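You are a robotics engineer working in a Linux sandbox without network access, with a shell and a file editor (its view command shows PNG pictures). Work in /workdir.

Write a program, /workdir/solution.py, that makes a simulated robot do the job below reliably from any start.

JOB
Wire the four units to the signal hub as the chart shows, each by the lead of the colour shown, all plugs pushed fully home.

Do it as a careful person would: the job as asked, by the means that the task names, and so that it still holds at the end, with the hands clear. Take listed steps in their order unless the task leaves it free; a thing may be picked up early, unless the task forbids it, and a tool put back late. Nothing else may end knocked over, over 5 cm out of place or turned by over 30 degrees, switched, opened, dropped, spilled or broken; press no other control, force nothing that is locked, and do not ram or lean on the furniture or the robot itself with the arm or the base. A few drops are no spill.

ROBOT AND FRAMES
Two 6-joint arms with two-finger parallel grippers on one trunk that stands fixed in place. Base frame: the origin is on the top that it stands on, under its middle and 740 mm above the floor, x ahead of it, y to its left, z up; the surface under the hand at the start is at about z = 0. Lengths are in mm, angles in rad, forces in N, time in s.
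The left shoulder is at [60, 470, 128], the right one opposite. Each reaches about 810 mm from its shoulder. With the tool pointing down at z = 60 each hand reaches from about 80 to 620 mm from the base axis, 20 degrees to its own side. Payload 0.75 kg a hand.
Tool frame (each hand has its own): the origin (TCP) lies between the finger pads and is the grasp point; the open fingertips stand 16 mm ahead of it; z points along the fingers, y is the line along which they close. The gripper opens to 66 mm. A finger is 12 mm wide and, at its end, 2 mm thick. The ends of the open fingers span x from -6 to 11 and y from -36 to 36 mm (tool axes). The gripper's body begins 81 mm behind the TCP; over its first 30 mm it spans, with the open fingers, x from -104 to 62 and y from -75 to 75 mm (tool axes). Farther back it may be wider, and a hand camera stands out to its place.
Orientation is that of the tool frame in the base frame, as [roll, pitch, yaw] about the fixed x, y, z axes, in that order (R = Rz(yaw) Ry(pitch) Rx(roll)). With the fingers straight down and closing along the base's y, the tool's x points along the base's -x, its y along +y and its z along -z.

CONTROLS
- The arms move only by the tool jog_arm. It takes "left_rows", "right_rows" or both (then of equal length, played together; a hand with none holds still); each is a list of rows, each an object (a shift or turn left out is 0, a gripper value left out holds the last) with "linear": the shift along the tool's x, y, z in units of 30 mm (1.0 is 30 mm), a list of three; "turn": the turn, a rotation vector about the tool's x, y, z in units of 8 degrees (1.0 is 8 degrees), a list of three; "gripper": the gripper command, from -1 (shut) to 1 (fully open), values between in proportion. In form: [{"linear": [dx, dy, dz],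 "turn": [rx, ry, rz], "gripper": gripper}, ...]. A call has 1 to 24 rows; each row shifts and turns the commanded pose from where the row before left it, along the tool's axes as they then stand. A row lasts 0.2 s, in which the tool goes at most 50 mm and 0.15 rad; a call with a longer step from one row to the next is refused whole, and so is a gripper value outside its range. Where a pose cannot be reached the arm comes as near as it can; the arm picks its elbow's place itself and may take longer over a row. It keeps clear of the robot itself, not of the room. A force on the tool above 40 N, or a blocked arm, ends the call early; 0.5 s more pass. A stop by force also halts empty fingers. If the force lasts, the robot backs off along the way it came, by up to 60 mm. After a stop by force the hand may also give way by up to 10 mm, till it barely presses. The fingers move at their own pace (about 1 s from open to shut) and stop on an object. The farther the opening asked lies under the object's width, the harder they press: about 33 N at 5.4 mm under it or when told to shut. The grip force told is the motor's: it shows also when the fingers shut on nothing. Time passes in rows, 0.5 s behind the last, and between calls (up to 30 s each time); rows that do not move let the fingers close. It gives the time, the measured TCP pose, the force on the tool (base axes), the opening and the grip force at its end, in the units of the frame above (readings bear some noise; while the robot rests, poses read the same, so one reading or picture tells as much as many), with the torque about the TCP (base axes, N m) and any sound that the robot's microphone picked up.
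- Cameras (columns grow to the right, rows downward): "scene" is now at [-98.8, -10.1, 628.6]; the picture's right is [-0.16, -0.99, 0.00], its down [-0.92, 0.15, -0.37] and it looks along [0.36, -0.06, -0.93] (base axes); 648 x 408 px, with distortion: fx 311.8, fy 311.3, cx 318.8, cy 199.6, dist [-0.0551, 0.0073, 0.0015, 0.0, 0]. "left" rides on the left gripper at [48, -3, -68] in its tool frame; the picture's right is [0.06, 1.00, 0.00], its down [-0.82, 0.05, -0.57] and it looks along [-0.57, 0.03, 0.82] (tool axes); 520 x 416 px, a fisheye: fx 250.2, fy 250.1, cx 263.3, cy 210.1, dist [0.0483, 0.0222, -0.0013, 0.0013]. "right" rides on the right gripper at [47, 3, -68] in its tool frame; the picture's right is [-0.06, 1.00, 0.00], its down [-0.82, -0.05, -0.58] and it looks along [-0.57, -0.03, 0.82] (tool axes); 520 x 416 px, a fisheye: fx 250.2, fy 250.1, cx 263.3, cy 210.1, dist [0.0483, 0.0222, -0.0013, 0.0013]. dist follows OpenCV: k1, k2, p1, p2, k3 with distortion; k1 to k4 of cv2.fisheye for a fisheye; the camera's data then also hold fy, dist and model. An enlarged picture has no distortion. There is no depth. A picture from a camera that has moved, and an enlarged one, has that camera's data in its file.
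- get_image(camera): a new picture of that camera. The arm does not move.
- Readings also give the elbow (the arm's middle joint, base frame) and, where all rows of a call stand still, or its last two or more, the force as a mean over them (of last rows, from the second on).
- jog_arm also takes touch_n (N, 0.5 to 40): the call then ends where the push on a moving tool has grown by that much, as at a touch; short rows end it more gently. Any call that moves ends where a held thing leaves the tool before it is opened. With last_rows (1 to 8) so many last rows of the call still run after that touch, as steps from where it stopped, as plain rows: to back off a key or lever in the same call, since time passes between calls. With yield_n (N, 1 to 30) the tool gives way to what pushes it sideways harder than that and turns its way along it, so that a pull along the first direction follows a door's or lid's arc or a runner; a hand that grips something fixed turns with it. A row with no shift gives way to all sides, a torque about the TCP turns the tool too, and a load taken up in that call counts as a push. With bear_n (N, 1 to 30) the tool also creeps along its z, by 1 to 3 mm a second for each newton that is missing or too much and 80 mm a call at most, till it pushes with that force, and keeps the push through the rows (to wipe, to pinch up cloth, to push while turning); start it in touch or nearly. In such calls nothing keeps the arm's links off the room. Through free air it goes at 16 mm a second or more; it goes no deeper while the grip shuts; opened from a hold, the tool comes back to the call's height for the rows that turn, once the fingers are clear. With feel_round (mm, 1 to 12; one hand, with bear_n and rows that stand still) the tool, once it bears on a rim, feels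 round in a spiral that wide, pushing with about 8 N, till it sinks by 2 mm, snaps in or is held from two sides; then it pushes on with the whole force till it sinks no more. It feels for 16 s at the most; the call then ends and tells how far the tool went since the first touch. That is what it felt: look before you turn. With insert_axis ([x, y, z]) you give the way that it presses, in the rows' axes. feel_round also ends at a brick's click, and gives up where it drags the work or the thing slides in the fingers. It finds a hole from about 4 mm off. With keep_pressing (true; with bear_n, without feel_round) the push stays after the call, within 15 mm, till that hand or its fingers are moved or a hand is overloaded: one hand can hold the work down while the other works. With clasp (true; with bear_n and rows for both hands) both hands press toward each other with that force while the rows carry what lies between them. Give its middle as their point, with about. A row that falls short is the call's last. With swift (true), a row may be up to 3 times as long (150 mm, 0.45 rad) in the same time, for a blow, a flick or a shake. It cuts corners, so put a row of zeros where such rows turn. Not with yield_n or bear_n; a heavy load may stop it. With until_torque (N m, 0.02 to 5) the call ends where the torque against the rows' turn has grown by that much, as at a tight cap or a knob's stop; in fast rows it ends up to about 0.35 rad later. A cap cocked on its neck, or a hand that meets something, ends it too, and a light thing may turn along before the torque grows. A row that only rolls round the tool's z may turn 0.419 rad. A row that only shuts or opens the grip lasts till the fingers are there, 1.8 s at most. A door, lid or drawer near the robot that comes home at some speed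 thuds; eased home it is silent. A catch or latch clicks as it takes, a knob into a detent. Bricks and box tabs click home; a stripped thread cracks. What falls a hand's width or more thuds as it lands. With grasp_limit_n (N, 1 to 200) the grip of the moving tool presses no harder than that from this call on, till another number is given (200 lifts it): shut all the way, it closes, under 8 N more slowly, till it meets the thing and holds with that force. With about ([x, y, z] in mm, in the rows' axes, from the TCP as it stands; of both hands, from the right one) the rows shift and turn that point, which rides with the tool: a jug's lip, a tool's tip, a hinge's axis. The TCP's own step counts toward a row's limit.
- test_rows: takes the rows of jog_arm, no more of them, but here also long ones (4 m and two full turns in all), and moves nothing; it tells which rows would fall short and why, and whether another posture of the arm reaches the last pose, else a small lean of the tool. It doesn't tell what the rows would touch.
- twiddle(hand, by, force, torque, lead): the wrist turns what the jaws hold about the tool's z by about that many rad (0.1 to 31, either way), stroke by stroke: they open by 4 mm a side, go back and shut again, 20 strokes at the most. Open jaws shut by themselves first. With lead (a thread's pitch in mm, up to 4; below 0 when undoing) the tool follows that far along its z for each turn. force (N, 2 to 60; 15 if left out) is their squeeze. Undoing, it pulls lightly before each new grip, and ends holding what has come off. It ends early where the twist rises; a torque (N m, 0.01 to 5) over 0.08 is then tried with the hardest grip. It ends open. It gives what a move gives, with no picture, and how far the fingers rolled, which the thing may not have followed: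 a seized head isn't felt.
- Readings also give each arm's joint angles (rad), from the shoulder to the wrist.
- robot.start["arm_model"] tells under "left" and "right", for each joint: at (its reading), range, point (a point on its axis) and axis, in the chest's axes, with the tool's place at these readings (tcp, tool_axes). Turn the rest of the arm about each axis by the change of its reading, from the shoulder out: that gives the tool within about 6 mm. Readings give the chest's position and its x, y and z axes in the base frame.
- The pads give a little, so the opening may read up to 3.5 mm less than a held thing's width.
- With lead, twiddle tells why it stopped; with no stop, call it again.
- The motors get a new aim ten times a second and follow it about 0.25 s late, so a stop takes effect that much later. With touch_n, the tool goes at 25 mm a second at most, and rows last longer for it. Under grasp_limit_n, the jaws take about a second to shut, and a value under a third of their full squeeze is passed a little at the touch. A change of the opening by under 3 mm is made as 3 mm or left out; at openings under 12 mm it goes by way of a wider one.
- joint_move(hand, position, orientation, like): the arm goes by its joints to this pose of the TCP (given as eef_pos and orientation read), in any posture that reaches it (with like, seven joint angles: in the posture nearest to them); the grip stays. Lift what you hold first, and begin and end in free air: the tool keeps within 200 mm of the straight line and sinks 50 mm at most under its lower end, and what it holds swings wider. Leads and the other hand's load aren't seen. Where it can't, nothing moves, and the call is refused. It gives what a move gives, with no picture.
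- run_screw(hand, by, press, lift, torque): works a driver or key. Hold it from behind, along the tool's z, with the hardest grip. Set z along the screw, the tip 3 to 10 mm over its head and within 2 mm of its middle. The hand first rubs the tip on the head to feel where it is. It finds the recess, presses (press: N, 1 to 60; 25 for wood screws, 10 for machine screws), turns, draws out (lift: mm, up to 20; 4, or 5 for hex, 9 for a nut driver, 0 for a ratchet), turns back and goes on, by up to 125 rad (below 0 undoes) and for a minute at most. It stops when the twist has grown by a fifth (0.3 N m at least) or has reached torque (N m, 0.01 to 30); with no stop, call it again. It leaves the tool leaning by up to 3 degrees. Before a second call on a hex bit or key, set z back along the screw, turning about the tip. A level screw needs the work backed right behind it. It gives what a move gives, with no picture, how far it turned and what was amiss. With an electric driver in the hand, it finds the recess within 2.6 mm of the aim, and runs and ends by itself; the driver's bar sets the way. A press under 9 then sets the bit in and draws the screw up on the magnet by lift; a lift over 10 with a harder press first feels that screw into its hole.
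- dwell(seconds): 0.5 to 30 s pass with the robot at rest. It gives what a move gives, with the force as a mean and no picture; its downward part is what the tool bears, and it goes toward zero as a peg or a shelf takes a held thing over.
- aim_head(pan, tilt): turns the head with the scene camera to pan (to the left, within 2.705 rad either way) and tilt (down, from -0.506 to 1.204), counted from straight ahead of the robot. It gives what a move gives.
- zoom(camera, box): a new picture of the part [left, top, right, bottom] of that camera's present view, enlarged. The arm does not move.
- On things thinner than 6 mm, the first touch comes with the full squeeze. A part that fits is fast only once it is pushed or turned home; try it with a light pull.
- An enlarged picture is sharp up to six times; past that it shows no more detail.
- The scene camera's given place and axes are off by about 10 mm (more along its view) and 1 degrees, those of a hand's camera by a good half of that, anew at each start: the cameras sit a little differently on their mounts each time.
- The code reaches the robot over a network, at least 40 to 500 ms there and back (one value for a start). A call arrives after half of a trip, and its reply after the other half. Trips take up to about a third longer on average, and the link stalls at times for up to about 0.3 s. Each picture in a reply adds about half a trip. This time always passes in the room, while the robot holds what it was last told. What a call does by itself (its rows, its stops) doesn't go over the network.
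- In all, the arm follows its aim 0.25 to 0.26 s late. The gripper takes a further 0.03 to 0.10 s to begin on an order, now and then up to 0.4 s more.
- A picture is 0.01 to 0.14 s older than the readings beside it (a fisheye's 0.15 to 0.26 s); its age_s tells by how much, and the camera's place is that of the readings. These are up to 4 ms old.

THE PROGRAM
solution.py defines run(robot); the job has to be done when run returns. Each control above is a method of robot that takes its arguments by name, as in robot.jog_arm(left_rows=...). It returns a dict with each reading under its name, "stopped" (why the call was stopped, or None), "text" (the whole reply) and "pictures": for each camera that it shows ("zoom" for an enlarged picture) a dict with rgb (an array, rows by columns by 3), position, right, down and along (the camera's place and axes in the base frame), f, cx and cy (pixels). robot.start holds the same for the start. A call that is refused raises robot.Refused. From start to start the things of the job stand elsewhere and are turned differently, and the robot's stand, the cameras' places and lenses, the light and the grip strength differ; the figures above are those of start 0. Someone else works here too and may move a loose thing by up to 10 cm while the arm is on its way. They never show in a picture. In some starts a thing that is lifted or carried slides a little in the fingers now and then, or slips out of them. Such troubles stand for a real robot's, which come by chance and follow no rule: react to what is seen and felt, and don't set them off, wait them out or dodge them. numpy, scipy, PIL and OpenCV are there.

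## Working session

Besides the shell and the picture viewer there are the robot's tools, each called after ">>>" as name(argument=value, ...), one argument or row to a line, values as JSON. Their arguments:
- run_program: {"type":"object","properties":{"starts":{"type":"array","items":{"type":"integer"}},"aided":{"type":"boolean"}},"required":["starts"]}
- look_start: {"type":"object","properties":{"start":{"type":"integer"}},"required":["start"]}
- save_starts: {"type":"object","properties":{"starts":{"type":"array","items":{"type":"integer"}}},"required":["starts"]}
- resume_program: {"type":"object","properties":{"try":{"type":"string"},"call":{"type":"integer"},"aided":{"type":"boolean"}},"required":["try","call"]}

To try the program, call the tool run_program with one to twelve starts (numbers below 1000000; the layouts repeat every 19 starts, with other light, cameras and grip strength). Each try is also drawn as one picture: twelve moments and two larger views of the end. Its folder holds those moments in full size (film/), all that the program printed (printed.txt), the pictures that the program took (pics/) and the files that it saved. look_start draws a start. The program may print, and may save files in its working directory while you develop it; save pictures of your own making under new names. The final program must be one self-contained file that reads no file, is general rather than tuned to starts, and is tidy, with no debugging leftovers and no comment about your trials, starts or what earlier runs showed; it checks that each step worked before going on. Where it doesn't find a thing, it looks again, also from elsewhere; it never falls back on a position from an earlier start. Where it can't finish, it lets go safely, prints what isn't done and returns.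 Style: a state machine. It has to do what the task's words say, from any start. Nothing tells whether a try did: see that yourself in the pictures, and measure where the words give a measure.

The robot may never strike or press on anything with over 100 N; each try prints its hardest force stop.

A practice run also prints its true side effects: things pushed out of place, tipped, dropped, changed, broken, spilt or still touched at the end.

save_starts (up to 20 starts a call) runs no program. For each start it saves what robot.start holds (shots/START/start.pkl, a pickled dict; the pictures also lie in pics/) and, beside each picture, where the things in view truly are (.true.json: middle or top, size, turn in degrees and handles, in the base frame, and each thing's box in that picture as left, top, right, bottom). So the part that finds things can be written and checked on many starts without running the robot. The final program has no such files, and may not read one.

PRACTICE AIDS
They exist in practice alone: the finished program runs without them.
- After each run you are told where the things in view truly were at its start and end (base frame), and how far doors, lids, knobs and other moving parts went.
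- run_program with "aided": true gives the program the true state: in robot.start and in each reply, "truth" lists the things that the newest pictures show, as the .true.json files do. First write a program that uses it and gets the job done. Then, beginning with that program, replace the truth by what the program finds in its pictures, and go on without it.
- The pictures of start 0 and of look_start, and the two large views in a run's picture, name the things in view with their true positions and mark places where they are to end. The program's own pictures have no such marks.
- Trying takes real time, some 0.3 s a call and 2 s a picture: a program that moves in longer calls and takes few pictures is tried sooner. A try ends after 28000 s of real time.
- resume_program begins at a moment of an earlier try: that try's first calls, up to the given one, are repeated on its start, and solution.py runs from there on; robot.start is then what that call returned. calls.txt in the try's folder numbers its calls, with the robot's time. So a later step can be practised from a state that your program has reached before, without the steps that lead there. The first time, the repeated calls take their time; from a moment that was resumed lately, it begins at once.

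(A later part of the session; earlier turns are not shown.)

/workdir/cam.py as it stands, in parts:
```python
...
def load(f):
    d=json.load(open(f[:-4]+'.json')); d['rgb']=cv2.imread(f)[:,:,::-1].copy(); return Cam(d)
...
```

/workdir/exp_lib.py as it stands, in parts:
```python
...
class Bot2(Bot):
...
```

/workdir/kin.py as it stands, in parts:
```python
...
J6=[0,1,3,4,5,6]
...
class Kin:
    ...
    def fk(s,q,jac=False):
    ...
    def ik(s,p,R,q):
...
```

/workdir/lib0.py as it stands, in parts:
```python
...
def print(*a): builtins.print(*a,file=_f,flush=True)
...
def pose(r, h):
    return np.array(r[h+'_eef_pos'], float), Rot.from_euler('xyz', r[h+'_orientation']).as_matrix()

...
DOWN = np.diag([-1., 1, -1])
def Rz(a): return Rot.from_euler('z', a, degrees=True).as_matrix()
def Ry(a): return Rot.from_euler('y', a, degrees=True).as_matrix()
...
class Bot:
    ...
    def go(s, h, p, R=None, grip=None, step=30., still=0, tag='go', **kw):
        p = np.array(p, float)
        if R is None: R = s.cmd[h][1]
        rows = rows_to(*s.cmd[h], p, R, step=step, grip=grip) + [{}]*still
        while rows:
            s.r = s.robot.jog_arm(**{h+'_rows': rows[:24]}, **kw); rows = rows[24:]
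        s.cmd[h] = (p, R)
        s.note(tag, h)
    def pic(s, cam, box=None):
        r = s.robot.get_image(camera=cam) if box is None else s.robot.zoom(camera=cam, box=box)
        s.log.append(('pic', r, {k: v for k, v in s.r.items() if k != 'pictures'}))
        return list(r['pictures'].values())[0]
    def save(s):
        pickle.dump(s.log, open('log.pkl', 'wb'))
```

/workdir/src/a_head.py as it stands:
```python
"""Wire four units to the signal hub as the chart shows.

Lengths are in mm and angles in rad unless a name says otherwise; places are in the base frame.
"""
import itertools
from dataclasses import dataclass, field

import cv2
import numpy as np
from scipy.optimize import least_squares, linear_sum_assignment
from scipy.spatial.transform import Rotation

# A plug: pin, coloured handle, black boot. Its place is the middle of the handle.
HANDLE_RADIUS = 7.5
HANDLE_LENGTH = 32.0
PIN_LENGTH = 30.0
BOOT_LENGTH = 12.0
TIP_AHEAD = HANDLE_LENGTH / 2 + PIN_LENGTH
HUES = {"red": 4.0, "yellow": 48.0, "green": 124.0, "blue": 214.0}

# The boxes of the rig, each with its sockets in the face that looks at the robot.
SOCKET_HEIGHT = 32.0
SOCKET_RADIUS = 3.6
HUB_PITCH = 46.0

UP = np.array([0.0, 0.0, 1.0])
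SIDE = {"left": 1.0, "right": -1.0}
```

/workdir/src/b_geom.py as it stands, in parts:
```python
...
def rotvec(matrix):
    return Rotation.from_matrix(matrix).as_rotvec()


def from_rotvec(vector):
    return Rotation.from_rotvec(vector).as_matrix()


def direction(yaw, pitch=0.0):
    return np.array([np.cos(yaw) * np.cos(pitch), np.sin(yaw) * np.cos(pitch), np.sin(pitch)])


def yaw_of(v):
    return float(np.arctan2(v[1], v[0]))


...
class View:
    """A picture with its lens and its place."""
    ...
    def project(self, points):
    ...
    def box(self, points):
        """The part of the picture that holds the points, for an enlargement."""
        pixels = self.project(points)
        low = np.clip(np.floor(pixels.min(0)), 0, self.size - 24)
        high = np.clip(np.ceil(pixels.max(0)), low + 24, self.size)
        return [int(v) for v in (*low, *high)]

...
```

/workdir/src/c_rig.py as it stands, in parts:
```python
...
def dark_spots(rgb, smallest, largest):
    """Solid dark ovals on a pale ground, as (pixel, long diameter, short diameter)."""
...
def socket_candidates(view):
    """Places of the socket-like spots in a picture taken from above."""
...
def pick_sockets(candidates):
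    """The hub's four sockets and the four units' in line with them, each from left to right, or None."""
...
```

View /workdir/tmp/m.png

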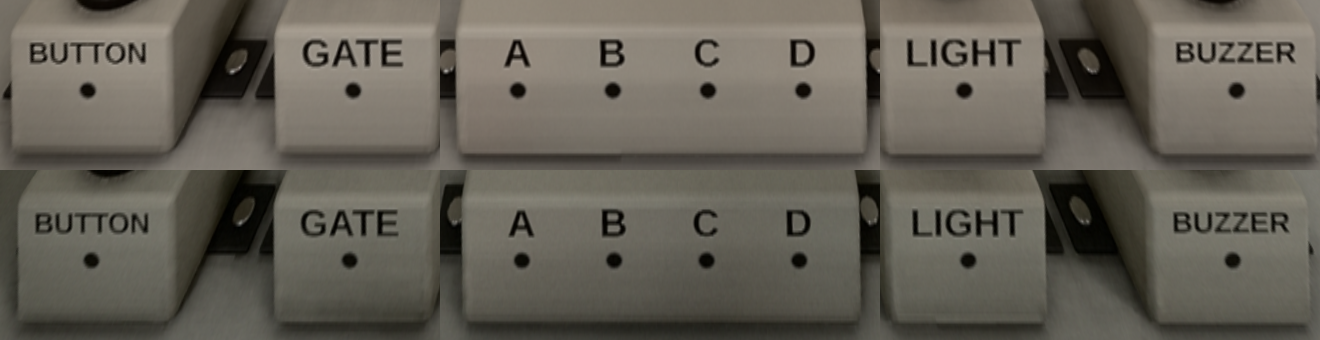

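```bash
cd /workdir; cat src/a_head.py src/b_geom.py src/c_rig.py lib0.py kin.py > solution.py; sed -n '/^class Bot2/,/^    def look/p' exp_lib.py | head -n -1 >> solution.py; cat >> solution.py <<'EOF'
def run(robot):
    b = Bot2(robot)
    for h,s in(('left',1),('right',-1)): b.go(h,[250,s*430,280],DOWN)
    b.r=robot.aim_head(pan=0,tilt=0.98); b.r=robot.dwell(seconds=.5)
    c=View(b.pic('scene')); C=[]
    for y in(-300,0,300):
        C+=socket_candidates(View(b.pic('scene',c.box([[x,y+d,32] for x in(260,500) for d in(-180,180)]))))
    for y in(-300,0,300):
        b.pic('scene',c.box([[x,y+d,0] for x in(20,300) for d in(-180,180)]))
    hub,un=pick_sockets(C); o=hub.mean(0); print(hub,un)
    for P in list(un)+[hub[:2].mean(0),hub[2:].mean(0)]:
        b.pic('scene',c.box([P+[0,d,z] for d in(-50,50) for z in(-10,35)]))
    b.pic('scene',c.box([o+[x,d,z] for d in(-290,290) for x,z in((90,10),(190,230))]))
    b.log.append(('rig',hub,un))
    T=Ry(-22)@DOWN
    for h,s in(('left',1),('right',-1)):
        b.go(h,[o[0]-200,s*330,200],Ry(15)@DOWN,still=3); b.pic(h,[150,100,380,230])
        for y in(335,205,70,-40):
            for dx,z,yw,t in((150,110,0,30),(60,50,0,22),(110,70,-25*s,22)):
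                b.go(h,o*[1,1,0]+[-dx,s*y,z],Rz(yw)@Ry(-t)@DOWN,still=3); b.pic(h)
        for x,y,yw in((120,100,-60),(120,200,-90),(170,150,-90),(200,60,-110),(150,250,40)):
            b.go(h,o*[1,1,0]+[-x,s*y,90],Rz(yw*s)@T,still=3); b.pic(h)
        b.go(h,[250,s*430,280],DOWN)
    b.save()
EOF
```

```text
(no output)
```

>>> run_program(
  starts=[1,2,14,15],
  aided=true,
)

```text
start 1: the program ran to its end; ended at 97 s after 92 calls; force stops 0; side effects: none; picture: runs/013_start1/film.png
truly, at the start (base frame, mm): yellow jack lead middle [127.0, -172.0, 3.0]; yellow jack plug middle [179.0, -20.0, 8.0], turned -16.0 degrees; yellow jack plug middle [218.0, -40.0, 8.0], turned -21.0 degrees; red jack lead middle [207.0, 310.0, 3.0]; red jack plug middle [164.0, 154.0, 8.0], turned 169.0 degrees; red jack plug middle [208.0, 149.0, 8.0], turned -3.0 degrees; blue jack lead middle [323.0, -293.0, 3.0]; blue jack plug middle [300.0, -134.0, 8.0], turned 174.0 degrees; blue jack plug middle [344.0, -134.0, 8.0], turned 158.0 degrees; green jack lead middle [313.0, 345.0, 3.0]; green jack plug middle [330.0, 185.0, 8.0], turned -178.0 degrees; green jack plug middle [373.0, 196.0, 8.0], turned 17.0 degrees; wiring chart middle [595.0, 71.0, 133.0], turned -91.0 degrees
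truly, at the end (base frame, mm): yellow jack lead middle [127.0, -172.0, 3.0]; yellow jack plug middle [179.0, -20.0, 8.0], turned -16.0 degrees; yellow jack plug middle [218.0, -40.0, 8.0], turned -21.0 degrees; red jack lead middle [207.0, 310.0, 3.0]; red jack plug middle [164.0, 154.0, 8.0], turned 169.0 degrees; red jack plug middle [208.0, 149.0, 8.0], turned -3.0 degrees; blue jack lead middle [323.0, -293.0, 3.0]; blue jack plug middle [300.0, -134.0, 8.0], turned 174.0 degrees; blue jack plug middle [344.0, -134.0, 8.0], turned 158.0 degrees; green jack lead middle [313.0, 345.0, 3.0]; green jack plug middle [330.0, 185.0, 8.0], turned -178.0 degrees; green jack plug middle [373.0, 196.0, 8.0], turned 17.0 degrees; output hub middle [300.0, 625.0, 25.0], turned -90.0 degrees; large bearing middle [215.0, 670.0, 5.0], turned 180.0 degrees; three-armed cover middle [421.0, 680.0, 9.0], turned -90.0 degrees; lobed disc middle [300.0, 726.0, 9.0], turned -73.0 degrees

start 2: the program ran to its end; ended at 111 s after 92 calls; force stops 0; side effects: none; picture: runs/013_start2/film.png
truly, at the start (base frame, mm): yellow jack lead middle [97.0, -169.0, 3.0]; yellow jack plug middle [144.0, -15.0, 8.0], turned -14.0 degrees; yellow jack plug middle [184.0, -34.0, 8.0], turned -19.0 degrees; red jack lead middle [242.0, 214.0, 5.0]; red jack plug middle [139.0, 96.0, 7.0], turned -28.0 degrees; red jack plug middle [172.0, 65.0, 7.0], turned -33.0 degrees; blue jack lead middle [361.0, -180.0, 3.0]; blue jack plug middle [283.0, -49.0, 8.0], turned -146.0 degrees; blue jack plug middle [318.0, -23.0, 8.0], turned 176.0 degrees; green jack lead middle [219.0, 211.0, 4.0]; green jack plug middle [280.0, 63.0, 7.0], turned 29.0 degrees; green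 jack plug middle [320.0, 85.0, 7.0], turned 31.0 degrees; wiring chart middle [600.0, -11.0, 133.0], turned -91.0 degrees
truly, at the end (base frame, mm): yellow jack lead middle [97.0, -169.0, 3.0]; yellow jack plug middle [144.0, -15.0, 8.0], turned -14.0 degrees; yellow jack plug middle [184.0, -34.0, 8.0], turned -19.0 degrees; red jack lead middle [242.0, 214.0, 5.0]; red jack plug middle [139.0, 96.0, 7.0], turned -28.0 degrees; red jack plug middle [172.0, 65.0, 7.0], turned -33.0 degrees; blue jack lead middle [361.0, -180.0, 3.0]; blue jack plug middle [283.0, -49.0, 8.0], turned -146.0 degrees; blue jack plug middle [318.0, -23.0, 8.0], turned 176.0 degrees; green jack lead middle [219.0, 211.0, 4.0]; green jack plug middle [280.0, 63.0, 7.0], turned 29.0 degrees; green jack plug middle [320.0, 85.0, 7.0], turned 31.0 degrees; output hub middle [300.0, 625.0, 25.0], turned -90.0 degrees; large bearing middle [215.0, 670.0, 5.0], turned 180.0 degrees; three-armed cover middle [421.0, 680.0, 9.0], turned -90.0 degrees; lobed disc middle [300.0, 726.0, 9.0], turned -73.0 degrees

start 14: the program ran to its end; ended at 107 s after 92 calls; force stops 0; side effects: none; picture: runs/013_start14/film.png
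truly, at the start (base frame, mm): yellow jack lead middle [85.0, -206.0, 3.0]; yellow jack plug middle [82.0, -45.0, 8.0], turned 4.0 degrees; yellow jack plug middle [126.0, -50.0, 8.0], turned -2.0 degrees; red jack lead middle [86.0, 225.0, 3.0]; red jack plug middle [133.0, 71.0, 8.0], turned -159.0 degrees; red jack plug middle [173.0, 90.0, 8.0], turned 29.0 degrees; blue jack lead middle [190.0, -207.0, 3.0]; blue jack plug middle [169.0, -48.0, 8.0], turned 174.0 degrees; blue jack plug middle [213.0, -48.0, 8.0], turned 157.0 degrees; green jack lead middle [319.0, 179.0, 3.0]; green jack plug middle [255.0, 43.0, 8.0], turned 138.0 degrees; green jack plug middle [292.0, 19.0, 8.0], turned -31.0 degrees; wiring chart middle [558.0, -43.0, 133.0], turned -89.0 degrees
truly, at the end (base frame, mm): yellow jack lead middle [85.0, -206.0, 3.0]; yellow jack plug middle [82.0, -45.0, 8.0], turned 4.0 degrees; yellow jack plug middle [126.0, -50.0, 8.0], turned -2.0 degrees; red jack lead middle [86.0, 225.0, 3.0]; red jack plug middle [133.0, 71.0, 8.0], turned -159.0 degrees; red jack plug middle [173.0, 90.0, 8.0], turned 29.0 degrees; blue jack lead middle [190.0, -207.0, 3.0]; blue jack plug middle [169.0, -48.0, 8.0], turned 174.0 degrees; blue jack plug middle [213.0, -48.0, 8.0], turned 157.0 degrees; green jack lead middle [319.0, 179.0, 3.0]; green jack plug middle [255.0, 43.0, 8.0], turned 138.0 degrees; green jack plug middle [292.0, 19.0, 8.0], turned -31.0 degrees; output hub middle [250.0, 575.0, 25.0], turned -90.0 degrees; large bearing middle [165.0, 620.0, 5.0], turned 180.0 degrees; three-armed cover middle [371.0, 630.0, 9.0], turned -90.0 degrees; lobed disc middle [250.0, 676.0, 9.0], turned -73.0 degrees

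start 15: the program ran to its end; ended at 110 s after 92 calls; force stops 0; side effects: none; picture: runs/013_start15/film.png
truly, at the start (base frame, mm): yellow jack lead middle [251.0, -158.0, 3.0]; yellow jack plug middle [141.0, -41.0, 8.0], turned 154.0 degrees; yellow jack plug middle [176.0, -16.0, 8.0], turned 41.0 degrees; red jack lead middle [239.0, 288.0, 3.0]; red jack plug middle [184.0, 137.0, 8.0], turned 164.0 degrees; red jack plug middle [227.0, 127.0, 8.0], turned -8.0 degrees; blue jack lead middle [335.0, -273.0, 4.0]; blue jack plug middle [310.0, -113.0, 8.0], turned -81.0 degrees; blue jack plug middle [357.0, -114.0, 8.0], turned 173.0 degrees; green jack lead middle [362.0, 299.0, 27.0]; green jack plug middle [289.0, 162.0, 7.0], turned 160.0 degrees; green jack plug middle [332.0, 148.0, 8.0], turned -15.0 degrees; wiring chart middle [600.0, 12.0, 133.0], turned -93.0 degrees
truly, at the end (base frame, mm): yellow jack lead middle [251.0, -158.0, 3.0]; yellow jack plug middle [141.0, -41.0, 8.0], turned 154.0 degrees; yellow jack plug middle [176.0, -16.0, 8.0], turned 41.0 degrees; red jack lead middle [239.0, 288.0, 3.0]; red jack plug middle [184.0, 137.0, 8.0], turned 164.0 degrees; red jack plug middle [227.0, 127.0, 8.0], turned -8.0 degrees; blue jack lead middle [335.0, -273.0, 4.0]; blue jack plug middle [310.0, -113.0, 8.0], turned -81.0 degrees; blue jack plug middle [357.0, -114.0, 8.0], turned 173.0 degrees; green jack lead middle [362.0, 299.0, 27.0]; green jack plug middle [289.0, 162.0, 7.0], turned 160.0 degrees; green jack plug middle [332.0, 148.0, 8.0], turned -15.0 degrees; output hub middle [300.0, 625.0, 25.0], turned -90.0 degrees; large bearing middle [215.0, 670.0, 5.0], turned 180.0 degrees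; three-armed cover middle [421.0, 680.0, 9.0], turned -90.0 degrees; lobed disc middle [300.0, 726.0, 9.0], turned -73.0 degrees
```

```bash
cd /workdir; cat > t2.py <<'EOF'
import pickle,sys
exec(''.join(open('src/'+f).read() for f in('a_head.py','b_geom.py','c_rig.py')))
from kin import Kin,J6
from lib0 import pose
from builtins import print
np.set_printoptions(precision=1,suppress=True,linewidth=170)
OFF=np.array([335,205,69,23,-23,-69,-205,-335.])
def assoc(v,S):
    sp=dark_spots(v.rgb,3.0,26)
    if len(sp)<2: return []
    rays=v.rays([s[0] for s in sp]); D=S-v.p; rng=np.linalg.norm(D,axis=1); D=D/rng[:,None]
    size=np.array([s[1] for s in sp])[:,None]/(7.3*250/rng)[None]
    okm=(rays@D.T>np.cos(np.radians(13)))&(size>0.7)&(size<1.5)
    best=(0,0,[])
    P=np.argwhere(okm)
    for (a,i),(b,j) in itertools.combinations(P,2):
        if a==b or i==j: continue
        R,_=Rotation.align_vectors(D[[i,j]],rays[[a,b]]); 
        if R.magnitude()>0.25: continue
        ang=np.degrees(np.arccos(np.clip(R.apply(rays)@D.T,-1,1))); ang[~okm]=99
        m=[(ang[:,k].argmin(),k) for k in range(8) if ang[:,k].min()<2.0]
        sc=sum(1-ang[x]/4 for x in m)-R.magnitude()*3
        if sc>best[0]: best=(sc,0,m)
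    return [(sp[a][0],k) for a,k in best[2]]
data={}
for s in(1,2,14,15):
    log=pickle.load(open(f'runs/013_start{s}/log.pkl','rb')); st=pickle.load(open(f'shots/{s}/start.pkl','rb'))
    hub,un=[e for e in log if e[0]=='rig'][0][1:]; o=hub.mean(0); print(s,o,np.degrees(yaw_of(un[0]-un[-1]))-90,np.linalg.norm(un[0]-un[-1]))
    S=o+np.outer(OFF,[0,1,0])
    for h in('left','right'):
        K=Kin(st,h); obs=[]
        for e in log:
            if e[0]=='pic' and h in e[1]['pictures']:
                v=View(e[1]['pictures'][h]); m=assoc(v,S)
                p,R=pose(e[2],h); q=K.ik(p,R,np.array(e[2][h+'_joint angles'])[J6])
                obs.append((e[1]['pictures'][h],p,R,q,m))
        print(h,[len(x[4]) for x in obs]); data[s,h]=(K,o,obs)
pickle.dump(data,open('tmp/cal.pkl','wb'))
EOF
python3 t2.py; cat > t3.py <<'EOF'
import pickle,sys
exec(''.join(open('src/'+f).read() for f in('a_head.py','b_geom.py','c_rig.py')))
from kin import Kin,J6
np.set_printoptions(precision=1,suppress=True,linewidth=170)
data=pickle.load(open('tmp/cal.pkl','rb'))
def grav(K,q):
    p,R,J,P=K.fk(q,True); A=J[3:].T
    pts=[(2,(P[1]+P[2])/2,0.8),(3,(P[2]+P[4])/2,1.0),(6,P[4]*.45+p*.55,1.1)]
    return np.array([sum(A[j]@np.cross((c-P[j])/1e3,[0,0,-9.81*m]) for n,c,m in pts if j<n) for j in range(6)])
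def fit(s,mode):
    def res(x,rep=False):
        OFF=np.array([x[3],x[4],69,23,-23,-69,-x[4],-x[3]]); S=np.array([x[0],x[1],x[5]])+np.outer(OFF,direction(np.pi/2+x[2]))
        out=[(x[:2]-data[s,'left'][1][:2])/15,[x[2]/0.02,(x[5]-32)/3]]
        for k,h in enumerate(('left','right')):
            y=x[6+18*k:24+18*k]; K,o,obs=data[s,h]
            for pic,p,R,q,m in obs:
                if len(m)<3: continue
                v=View(pic); t=R.T@(v.p-p); C=R.T@v.R
                p1,R1=K.fk(q+y[:6]+y[12:]*grav(K,q))
                v.p=p1+R1@(t+y[6:9]); v.R=R1@from_rotvec(y[9:12])@C
                r=(v.project(S[[i for _,i in m]])-[u for u,_ in m]); out.append(r.ravel()/0.5)
                if rep: rep.append((h,np.sqrt((r**2).mean()),np.degrees(rotvec(R1@R.T)),p1-p))
            out+=[y[:6]/0.04,y[6:9]/4,y[9:12]/0.008,y[12:]/(0.02 if mode else 1e-6)]
        return np.concatenate(out)
    x=np.r_[data[s,'left'][1][:2],0,335,205,32,np.zeros(36)]
    r=least_squares(res,x,loss='soft_l1',x_scale='jac',max_nfev=30); rep=[0]; res(r.x,rep); x=r.x
    print(s,mode,'rig',x[:2],np.degrees(x[2]).round(2),x[3:6],'rms',np.median([a[1] for a in rep[1:]]).round(2))
    for k in(0,1):
        y=x[6+18*k:24+18*k]; print('   dq',y[:6]*1e3,'t',y[6:9],'r',y[9:12]*1e3,'sag',y[12:]*1e3)
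    if mode and s==1:
        for a in rep[1:]: print('     ',a[0],round(a[1],2),a[2],a[3])
for s in(1,2,14,15):
    for mode in(0,1): fit(s,mode)
EOF
time python3 t3.py
```

```text
1 [404.4  20.2  32. ] -1.2914231578553625 674.2941848710032
left [3, 0, 3, 2, 0, 3, 3, 2, 5, 3, 2, 3, 3, 0, 0, 0, 0]
right [0, 0, 2, 3, 0, 3, 3, 2, 5, 3, 2, 2, 3, 2, 0, 0, 0]
2 [385.1   1.4  32. ] 0.7951614202780064 662.6833243429262
left [3, 0, 2, 3, 2, 3, 4, 2, 4, 4, 2, 2, 2, 0, 0, 0, 0]
right [3, 0, 2, 0, 0, 4, 4, 2, 4, 3, 2, 2, 3, 0, 0, 0, 0]
14 [352.6 -28.4  32. ] -0.13800846030578384 659.777779356412
left [0, 0, 2, 0, 0, 3, 4, 0, 5, 5, 2, 2, 2, 0, 0, 0, 0]
right [3, 0, 2, 0, 0, 4, 3, 2, 4, 3, 2, 3, 3, 2, 0, 0, 0]
15 [409.5  18.2  32. ] -0.009007111329793815 689.1093060712693
left [3, 0, 2, 3, 0, 3, 6, 2, 4, 4, 2, 3, 3, 0, 0, 0, 0]
right [2, 0, 2, 3, 0, 3, 3, 0, 5, 3, 2, 2, 3, 2, 0, 0, 0]
1 0 rig [409.3  17.3] -0.27 [335.7 205.3  30.2] rms 0.14
   dq [ -7.   -3.9   9.4  20.6 -30.7 -11.3] t [ 1.6  3.2 -4.4] r [-4.   5.8 -0.1] sag [ 0.  0.  0.  0. -0. -0.]
   dq [  6.8   3.1  -0.6 -38.3 -11.4  79.8] t [ 1.6  0.9 -5. ] r [-9.4 10.9  1.4] sag [-0. -0. -0. -0.  0.  0.]
1 1 rig [409.9  17.1] -0.24 [335.9 205.3  30.7] rms 0.13
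   dq [ -7.5  -2.3   8.3  17.  -32.8  -8.9] t [ 1.   2.7 -5.2] r [-3.9  4.6 -0.1] sag [-0.  -0.1  0.7  4.4 -2.4 -0. ]
   dq [  8.2   0.8   5.1 -39.7 -14.4  80. ] t [ 1.5  0.6 -3.6] r [-5.3  4.5  1.4] sag [ 0.   0.2 -1.1  4.3 13.3 -0. ]
      left 0.12 [-1.5  0.3 -0.4] [-1.3 -3.2 -3.2]
      left 4.74 [-1.2 -1.   0.5] [ 2.2 -0.9 -0.3]
      left 0.14 [-1.6 -0.   0.1] [ 0.4 -2.  -0.9]
      left 0.16 [-1.2  1.1 -0.5] [-1.1 -1.8 -3.8]
      left 0.06 [-1.6  0.4 -0.1] [ 0.3 -2.  -1.4]
      left 0.08 [-1.1  1.1 -0.7] [ 0.2 -2.6 -3.5]
      left 0.17 [-1.5  0.6 -0.2] [ 0.9 -2.4 -1.5]
      left 0.07 [-1.6 -0.3  0.5] [ 2.5 -1.5  0. ]
      right 0.14 [ 2.4 -1.7 -1.9] [2.8 4.6 2.6]
      right 0.13 [ 1.1 -1.  -2.3] [2.3 2.1 1.1]
      right 0.16 [ 2.5 -1.9 -2.3] [2.3 4.6 2.6]
      right 0.11 [ 1.3 -1.2 -2.5] [2.1 2.8 1.3]
      right 0.04 [ 2.6 -2.1 -2.8] [2.1 3.7 2.7]
      right 0.06 [ 0.2 -0.5 -2.7] [ 2.1  0.7 -0.1]
2 0 rig [396.3  -2.7] -2.03 [334.6 205.9  38.3] rms 0.98
   dq [ 32.4  -0.5 -11.9   3.  -34.1  46.4] t [ 2.4 -9.6  2.6] r [ 2.1  2.7 -2.4] sag [-0. -0. -0. -0.  0. -0.]
   dq [ -5.4  -5.7 -13.1 -56.4 -32.4  50.1] t [16.4  6.3 -3.2] r [46.8 37.9  1.7] sag [ 0. -0.  0. -0.  0. -0.]
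2 1 rig [387.8  -4.9] -3.52 [335.4 205.8  36.3] rms 0.54
   dq [ 53.5   7.9 -10.9  20.5 -26.2  40.6] t [ 0.1 -4.2  2.5] r [ 7.2  0.7 -1.4] sag [  0.   -0.3  -1.8 -12.7  16.5  -0. ]
   dq [ 14.4  37.9 -39.6 -13.6 -37.2  87. ] t [ 14.7  -0.7 -14.3] r [33.6 26.8  2.4] sag [  0.   -4.    6.8 -43.8  15.9  -0. ]
14 0 rig [359.  -25.5] 0.71 [334.8 205.2  32.7] rms 0.18
   dq [-11.9  -2.9   6.5  10.6  -3.7   3.7] t [ 5.   2.2 -2.9] r [-2.2  0.  -0.6] sag [ 0.  0.  0.  0. -0.  0.]
   dq [ -2.   -6.    0.   43.6 -50.2 -13.9] t [-0.9  2.2  3.5] r [ -2.7 -15.5  -0.9] sag [ 0.  0.  0.  0. -0. -0.]
14 1 rig [359.  -24.8] 0.75 [334.7 205.1  32.4] rms 0.1
   dq [-11.6  -2.3   1.1   5.7  -5.4   6.6] t [ 5.3  2.3 -2.9] r [-1.8 -0.9 -0.7] sag [ 0.  -0.1  2.   5.8 -2.5  0. ]
   dq [  0.7  -5.5  -4.2  40.5 -58.7  -7.6] t [-3.2  2.2  2.4] r [-2.3 -9.6 -0.7] sag [-0.  -0.1  2.5 -3.  -3.4  0. ]
15 0 rig [407.2  16.3] -0.74 [335.1 205.   31.5] rms 0.09
   dq [ 33.5  13.4   4.  -68.4 -50.5  -9.9] t [-3.2  0.4  0.6] r [ 2.4 -4.8  0.4] sag [-0.  0. -0. -0. -0.  0.]
   dq [-14.3   4.3  -4.5   2.1  27.  -14.2] t [-1.6  5.8 -0.2] r [11.   4.5 -1.2] sag [ 0. -0.  0.  0. -0. -0.]
15 1 rig [407.   16.8] -0.7 [334.8 204.9  32.2] rms 0.09
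   dq [ 31.9   8.5   7.7 -66.1 -43.4 -14.5] t [-1.6  0.4  1.5] r [ 4.1 -1.7  0.5] sag [ 0.   0.3 -1.8 -3.6 -5.1 -0. ]
   dq [-13.6   7.4  -9.5   1.4  27.2 -13.8] t [-1.8  5.7 -0.9] r [10.8  3.  -1.2] sag [ 0.  -0.2  0.9  1.5 -0.  -0. ]
real	0m45.855s
user	1m0.010s
sys	0m0.092s
```

```bash
cd /workdir; ls; ls runs; wc -l src/*.py *.py
```

```text
a1.py
a2.py
a3.py
a4.py
cam.py
exp_grasp.py
exp_hole.py
exp_lib.py
kin.py
lib0.py
mont.py
out.txt
pics
plot.py
plugfit.py
runs
shots
solution.py
src
start0
t1.py
t2.py
t3.py
tmp
002_start1
003_start1
004_start1
005_start1
006_start1
006_start2
007_start1
008_start1
009_start1
010_start1
011_start1
012_start11
012_start4
013_start1
013_start14
013_start15
013_start2
   28 src/a_head.py
   97 src/b_geom.py
  167 src/c_rig.py
   23 a1.py
   12 a2.py
   14 a3.py
    9 a4.py
   38 cam.py
   23 exp_grasp.py
    6 exp_hole.py
  125 exp_lib.py
   31 kin.py
   48 lib0.py
   16 mont.py
   15 plot.py
   44 plugfit.py
  412 solution.py
   17 t1.py
   38 t2.py
   33 t3.py
 1196 total
```

```bash
cd /workdir; cat src/a_head.py src/b_geom.py src/c_rig.py
```

```text
"""Wire four units to the signal hub as the chart shows.

Lengths are in mm and angles in rad unless a name says otherwise; places are in the base frame.
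"""
import itertools
from dataclasses import dataclass, field

import cv2
import numpy as np
from scipy.optimize import least_squares, linear_sum_assignment
from scipy.spatial.transform import Rotation

# A plug: pin, coloured handle, black boot. Its place is the middle of the handle.
HANDLE_RADIUS = 7.5
HANDLE_LENGTH = 32.0
PIN_LENGTH = 30.0
BOOT_LENGTH = 12.0
TIP_AHEAD = HANDLE_LENGTH / 2 + PIN_LENGTH
HUES = {"red": 4.0, "yellow": 48.0, "green": 124.0, "blue": 214.0}

# The boxes of the rig, each with its sockets in the face that looks at the robot.
SOCKET_HEIGHT = 32.0
SOCKET_RADIUS = 3.6
HUB_PITCH = 46.0

UP = np.array([0.0, 0.0, 1.0])
SIDE = {"left": 1.0, "right": -1.0}


# ---------------------------------------------------------------- geometry

def unit(v):
    return np.asarray(v, float) / np.linalg.norm(v)


def turn(axis, angle):
    """Rotation matrix about a unit axis."""
    x, y, z = axis
    k = np.array([[0.0, -z, y], [z, 0.0, -x], [-y, x, 0.0]])
    return np.eye(3) + np.sin(angle) * k + (1.0 - np.cos(angle)) * k @ k


def rotvec(matrix):
    return Rotation.from_matrix(matrix).as_rotvec()


def from_rotvec(vector):
    return Rotation.from_rotvec(vector).as_matrix()


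def direction(yaw, pitch=0.0):
    return np.array([np.cos(yaw) * np.cos(pitch), np.sin(yaw) * np.cos(pitch), np.sin(pitch)])


def yaw_of(v):
    return float(np.arctan2(v[1], v[0]))


def wrap(angle):
    return (angle + np.pi) % (2 * np.pi) - np.pi


class View:
    """A picture with its lens and its place."""

    def __init__(self, picture):
        self.rgb = picture["rgb"]
        self.size = np.array(self.rgb.shape[1::-1])
        self.focal = np.array([picture["f"], picture.get("fy", picture["f"])])
        self.centre = np.array([picture["cx"], picture["cy"]])
        self.fisheye = picture.get("model") == "fisheye"
        self.dist = np.array(picture.get("dist", np.zeros(5)), float)
        self.p = np.array(picture["position"], float)
        self.R = Rotation.from_matrix(np.c_[picture["right"], picture["down"], picture["along"]]).as_matrix()

    def project(self, points):
        local = (np.reshape(points, (-1, 3)) - self.p) @ self.R
        k = self.dist
        if self.fisheye:
            r = np.hypot(local[:, 0], local[:, 1]) + 1e-9
            t = np.arctan2(r, local[:, 2])
            flat = local[:, :2] * (t * np.polyval([*k[::-1], 1.0], t * t) / r)[:, None]
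        else:
            flat = local[:, :2] / np.maximum(local[:, 2:], 1e-3)
            if k.any():
                x, y = flat.T
                r2 = x * x + y * y
                radial = 1 + r2 * (k[0] + r2 * (k[1] + r2 * k[4]))
                flat = np.c_[x * radial + 2 * k[2] * x * y + k[3] * (r2 + 2 * x * x),
                             y * radial + 2 * k[3] * x * y + k[2] * (r2 + 2 * y * y)]
        return flat * self.focal + self.centre

    def rays(self, pixels):
        pixels = np.asarray(pixels, float).reshape(-1, 1, 2)
        lens = np.array([[self.focal[0], 0, self.centre[0]], [0, self.focal[1], self.centre[1]], [0, 0, 1]])
        undistort = cv2.fisheye.undistortPoints if self.fisheye else cv2.undistortPoints
        rays = np.c_[undistort(pixels, lens, self.dist).reshape(-1, 2), np.ones(len(pixels))]
        return rays / np.linalg.norm(rays, axis=1)[:, None] @ self.R.T

    def on_plane(self, pixels, point, normal=UP):
        rays = self.rays(pixels)
        return self.p + rays * ((np.asarray(point) - self.p) @ normal / (rays @ normal))[:, None]

    def scale(self, point):
        """Pixels to the millimetre at a point."""
        return self.focal[0] / max((point - self.p) @ self.R[:, 2], 1.0)

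    def shows(self, pixels, margin=0.0):
        return np.all((pixels >= margin) & (pixels <= self.size - 1 - margin), axis=-1)

    def box(self, points):
        """The part of the picture that holds the points, for an enlargement."""
        pixels = self.project(points)
        low = np.clip(np.floor(pixels.min(0)), 0, self.size - 24)
        high = np.clip(np.ceil(pixels.max(0)), low + 24, self.size)
        return [int(v) for v in (*low, *high)]

    def flatten(self, origin, right, down, shape):
        """The picture of a plane: pixel (row, column) shows origin + column * right + row * down."""
        rows, columns = np.mgrid[:shape[0], :shape[1]]
        points = origin + columns[..., None] * right + rows[..., None] * down
        pixels = self.project(points).reshape(*shape, 2).astype(np.float32)
        image = cv2.remap(self.rgb, pixels, None, cv2.INTER_LINEAR, borderMode=cv2.BORDER_REPLICATE)
        return image, self.shows(pixels)


# ---------------------------------------------------------------- seeing the rig and the chart

def disc(radius):
    size = 2 * max(int(round(radius)), 1) + 1
    return cv2.getStructuringElement(cv2.MORPH_ELLIPSE, (size, size))


def smooth(rgb, sigma=0.8):
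    return cv2.GaussianBlur(rgb.astype(np.float32), (0, 0), sigma)


def darkness(rgb, reach):
    """How much darker than its surroundings each pixel is (0 to 1), for marks up to `reach` pixels wide."""
    value = smooth(rgb, 0.7).max(2)
    size = int(reach) | 1
    ground = cv2.morphologyEx(cv2.GaussianBlur(value, (0, 0), 1.0), cv2.MORPH_CLOSE, np.ones((size, size)))
    return np.clip(1.0 - value / np.maximum(ground, 1.0), 0.0, 1.0)


def colour_mask(rgb, colour):
    hsv = cv2.cvtColor(smooth(rgb), cv2.COLOR_RGB2HSV)
    off = np.abs((hsv[..., 0] - HUES[colour] + 180) % 360 - 180)
    return (off < (22 if colour in ("red", "yellow") else 38)) & (hsv[..., 1] > 0.5) & (hsv[..., 1] * hsv[..., 2] > 16)


def dark_spots(rgb, smallest, largest):
    """Solid dark ovals on a pale ground, as (pixel, long diameter, short diameter)."""
    dark = darkness(rgb, 1.6 * largest + 3)
    colours = smooth(rgb)
    count, labels, stats, _ = cv2.connectedComponentsWithStats((dark > 0.42).astype(np.uint8))
    spots = []
    for i in range(1, count):
        x, y, w, h, area = stats[i]
        if area < 6 or max(w, h) > 1.3 * largest or min(x, y) < 3:
            continue
        if x + w > rgb.shape[1] - 3 or y + h > rgb.shape[0] - 3:
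            continue
        window = np.s_[y - 3:y + h + 3, x - 3:x + w + 3]
        blob = (labels[window] == i).astype(np.uint8)
        moments = cv2.moments(blob, True)
        spread = np.array([[moments["mu20"], moments["mu11"]], [moments["mu11"], moments["mu02"]]]) / area
        short, long = 4 * np.sqrt(np.linalg.eigvalsh(spread) + 1 / 12)
        fill = area / (np.pi * short * long / 4)
        rim = colours[window][(cv2.dilate(blob, disc(3)) > 0) & (cv2.dilate(blob, disc(1)) == 0)]
        tint = np.percentile(np.ptp(rim, axis=1) / (rim.max(1) + 1), 90)
        if smallest <= long <= largest and short > 0.3 * long and fill > 0.93 and tint < 0.42:
            near = cv2.dilate(blob, disc(1)) * np.clip(dark[window] - 0.15, 0, None)
            weighted = cv2.moments(near.astype(np.float32))
            pixel = np.array([weighted["m10"], weighted["m01"]]) / weighted["m00"] + [x - 3, y - 3]
            spots.append((pixel, long, short))
    return spots


def socket_candidates(view):
    """Places of the socket-like spots in a picture taken from above."""
    level = [0.0, 0.0, SOCKET_HEIGHT]
    size = 2 * SOCKET_RADIUS * view.scale(view.on_plane(view.size / 2, level)[0])
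    found = []
    for pixel, long, _ in dark_spots(view.rgb, 0.6 * size, 1.7 * size):
        place = view.on_plane(pixel, level)[0]
        if 0.75 < long / view.scale(place) / (2 * SOCKET_RADIUS) < 1.4:
            found.append(place)
    return found


def pick_sockets(candidates):
    """The hub's four sockets and the four units' in line with them, each from left to right, or None."""
    spots = []
    for place in candidates:
        if all(np.linalg.norm(place - other) > 4 for other in spots):
            spots.append(place)
    spots = np.array(sorted(spots, key=lambda s: -s[1])).reshape(-1, 3)
    for first, last in itertools.combinations(spots, 2):
        if abs(np.linalg.norm(last - first) / (3 * HUB_PITCH) - 1) > 0.08:
            continue
        gaps = np.linalg.norm(spots[None] - np.linspace(first, last, 4)[:, None], axis=2)
        if gaps.min(1).max() > 2.5:
            continue
        along = unit(last - first)
        offset = spots - (first + last) / 2
        aside = np.abs(offset @ np.cross(along, UP))
        in_line = (np.abs(offset @ along) > 2.5 * HUB_PITCH) & (aside < 25)
        if in_line.sum() >= 4:
            nearest = np.argsort(np.where(in_line, aside, np.inf))[:4]
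            return spots[gaps.argmin(1)], spots[np.sort(nearest)]
    return None


def lettering(dark):
    """The ink of one line of print, cut to its bounds and brought to a standard size."""
    columns = np.flatnonzero((dark > 0.4).any(0))
    rows = np.flatnonzero((dark > 0.4).any(1))
    if len(columns) < 4 or len(rows) < 4:
        return None
    cut = dark[rows[0]:rows[-1] + 1, columns[0]:columns[-1] + 1]
    ink = cv2.GaussianBlur(cv2.resize(cut, (96, 24), interpolation=cv2.INTER_AREA), (0, 0), 1.0)
    return unit((ink - ink.mean()).ravel())


def socket_label(view, place, inward, half_width):
    """The print over a socket."""
    right = np.cross(inward, UP)
    step = 0.25
    shape = (int(21 / step), int(2 * half_width / step))
    image, _ = view.flatten(place - right * half_width + UP * 27, right * step, -UP * step, shape)
    dark = darkness(image, 6 / step)
    count, labels, stats, _ = cv2.connectedComponentsWithStats((dark > 0.4).astype(np.uint8))
    letters = [i for i in range(1, count) if stats[i, 3] * step > 4 and stats[i, 0] > 0 and stats[i, 1] > 0
               and stats[i, 0] + stats[i, 2] < shape[1]]
    return lettering(dark * cv2.dilate(np.isin(labels, letters).astype(np.uint8), disc(2)))


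def chart_lines(rgb, allowed=None):
    """For each colour the two ends (left, right) of the chart's line, in pixels, or None."""
    lines = {}
    for colour in HUES:
        mask = colour_mask(rgb, colour)
        if allowed is not None:
            mask &= allowed
        count, labels, stats, _ = cv2.connectedComponentsWithStats(mask.astype(np.uint8))
        bars = [i for i in range(1, count) if stats[i, 2] > max(3 * stats[i, 3], 25)]
        if not bars:
            return None
        rows, columns = np.nonzero(labels == max(bars, key=lambda i: stats[i, 2]))
        ends = np.array([columns.min(), columns.max()], float)
        lines[colour] = np.c_[ends, np.polyval(np.polyfit(columns, rows, 1), ends)]
    return lines


def chart_words(rgb):
    """For each colour the unit's name left of its line and the socket's letter right of it, or None."""
    lines = chart_lines(rgb)
    if lines is None:
        return None
    order = sorted(lines, key=lambda colour: lines[colour][:, 1].sum())
    length, pitch, room = 300, 110, 260
    square = [[x, pitch * (row + 1)] for row in range(len(order)) for x in (room, room + length)]
    warp, _ = cv2.findHomography(np.vstack([lines[colour] for colour in order]), np.array(square, float))
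    if warp is None:
        return None
    sheet = cv2.warpPerspective(rgb, warp, (length + 2 * room, pitch * 5), borderMode=cv2.BORDER_REPLICATE)
    dark = darkness(sheet, 25)
    _, labels, stats, middles = cv2.connectedComponentsWithStats((dark > 0.4).astype(np.uint8))
    glyph = (stats[:, 3] > 0.2 * pitch) & (stats[:, 3] < 0.6 * pitch) & (stats[:, 4] > 0.25 * stats[:, 2] * stats[:, 3])
    words = {}
    for row, colour in enumerate(order):
        level = glyph & (np.abs(middles[:, 1] - pitch * (row + 0.85)) < 0.3 * pitch)
        name = np.flatnonzero(level & (middles[:, 0] < room - 10) & (middles[:, 0] > 0.12 * room))
        port = np.flatnonzero(level & (middles[:, 0] > room + length + 10) & (middles[:, 0] < length + 1.88 * room))
        if len(name) == 0 or len(port) < 2:
            return None
        letter = [port[np.argmax(middles[port, 0])]]
        words[colour] = [lettering(dark * cv2.dilate(np.isin(labels, part).astype(np.uint8), disc(2)))
                         for part in (name, letter)]
    return words


def match_print(wanted, offered):
    """For each wanted print the index of the offered one that reads the same, or None if that is in doubt."""
    if any(ink is None for ink in (*wanted, *offered)):
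        return None
    likeness = np.array(wanted) @ np.array(offered).T
    rows, columns = linear_sum_assignment(-likeness)
    sure = likeness[rows, columns].min() > 0.45 and np.array_equal(likeness.argmax(1), columns)
    return list(columns) if sure else None
```

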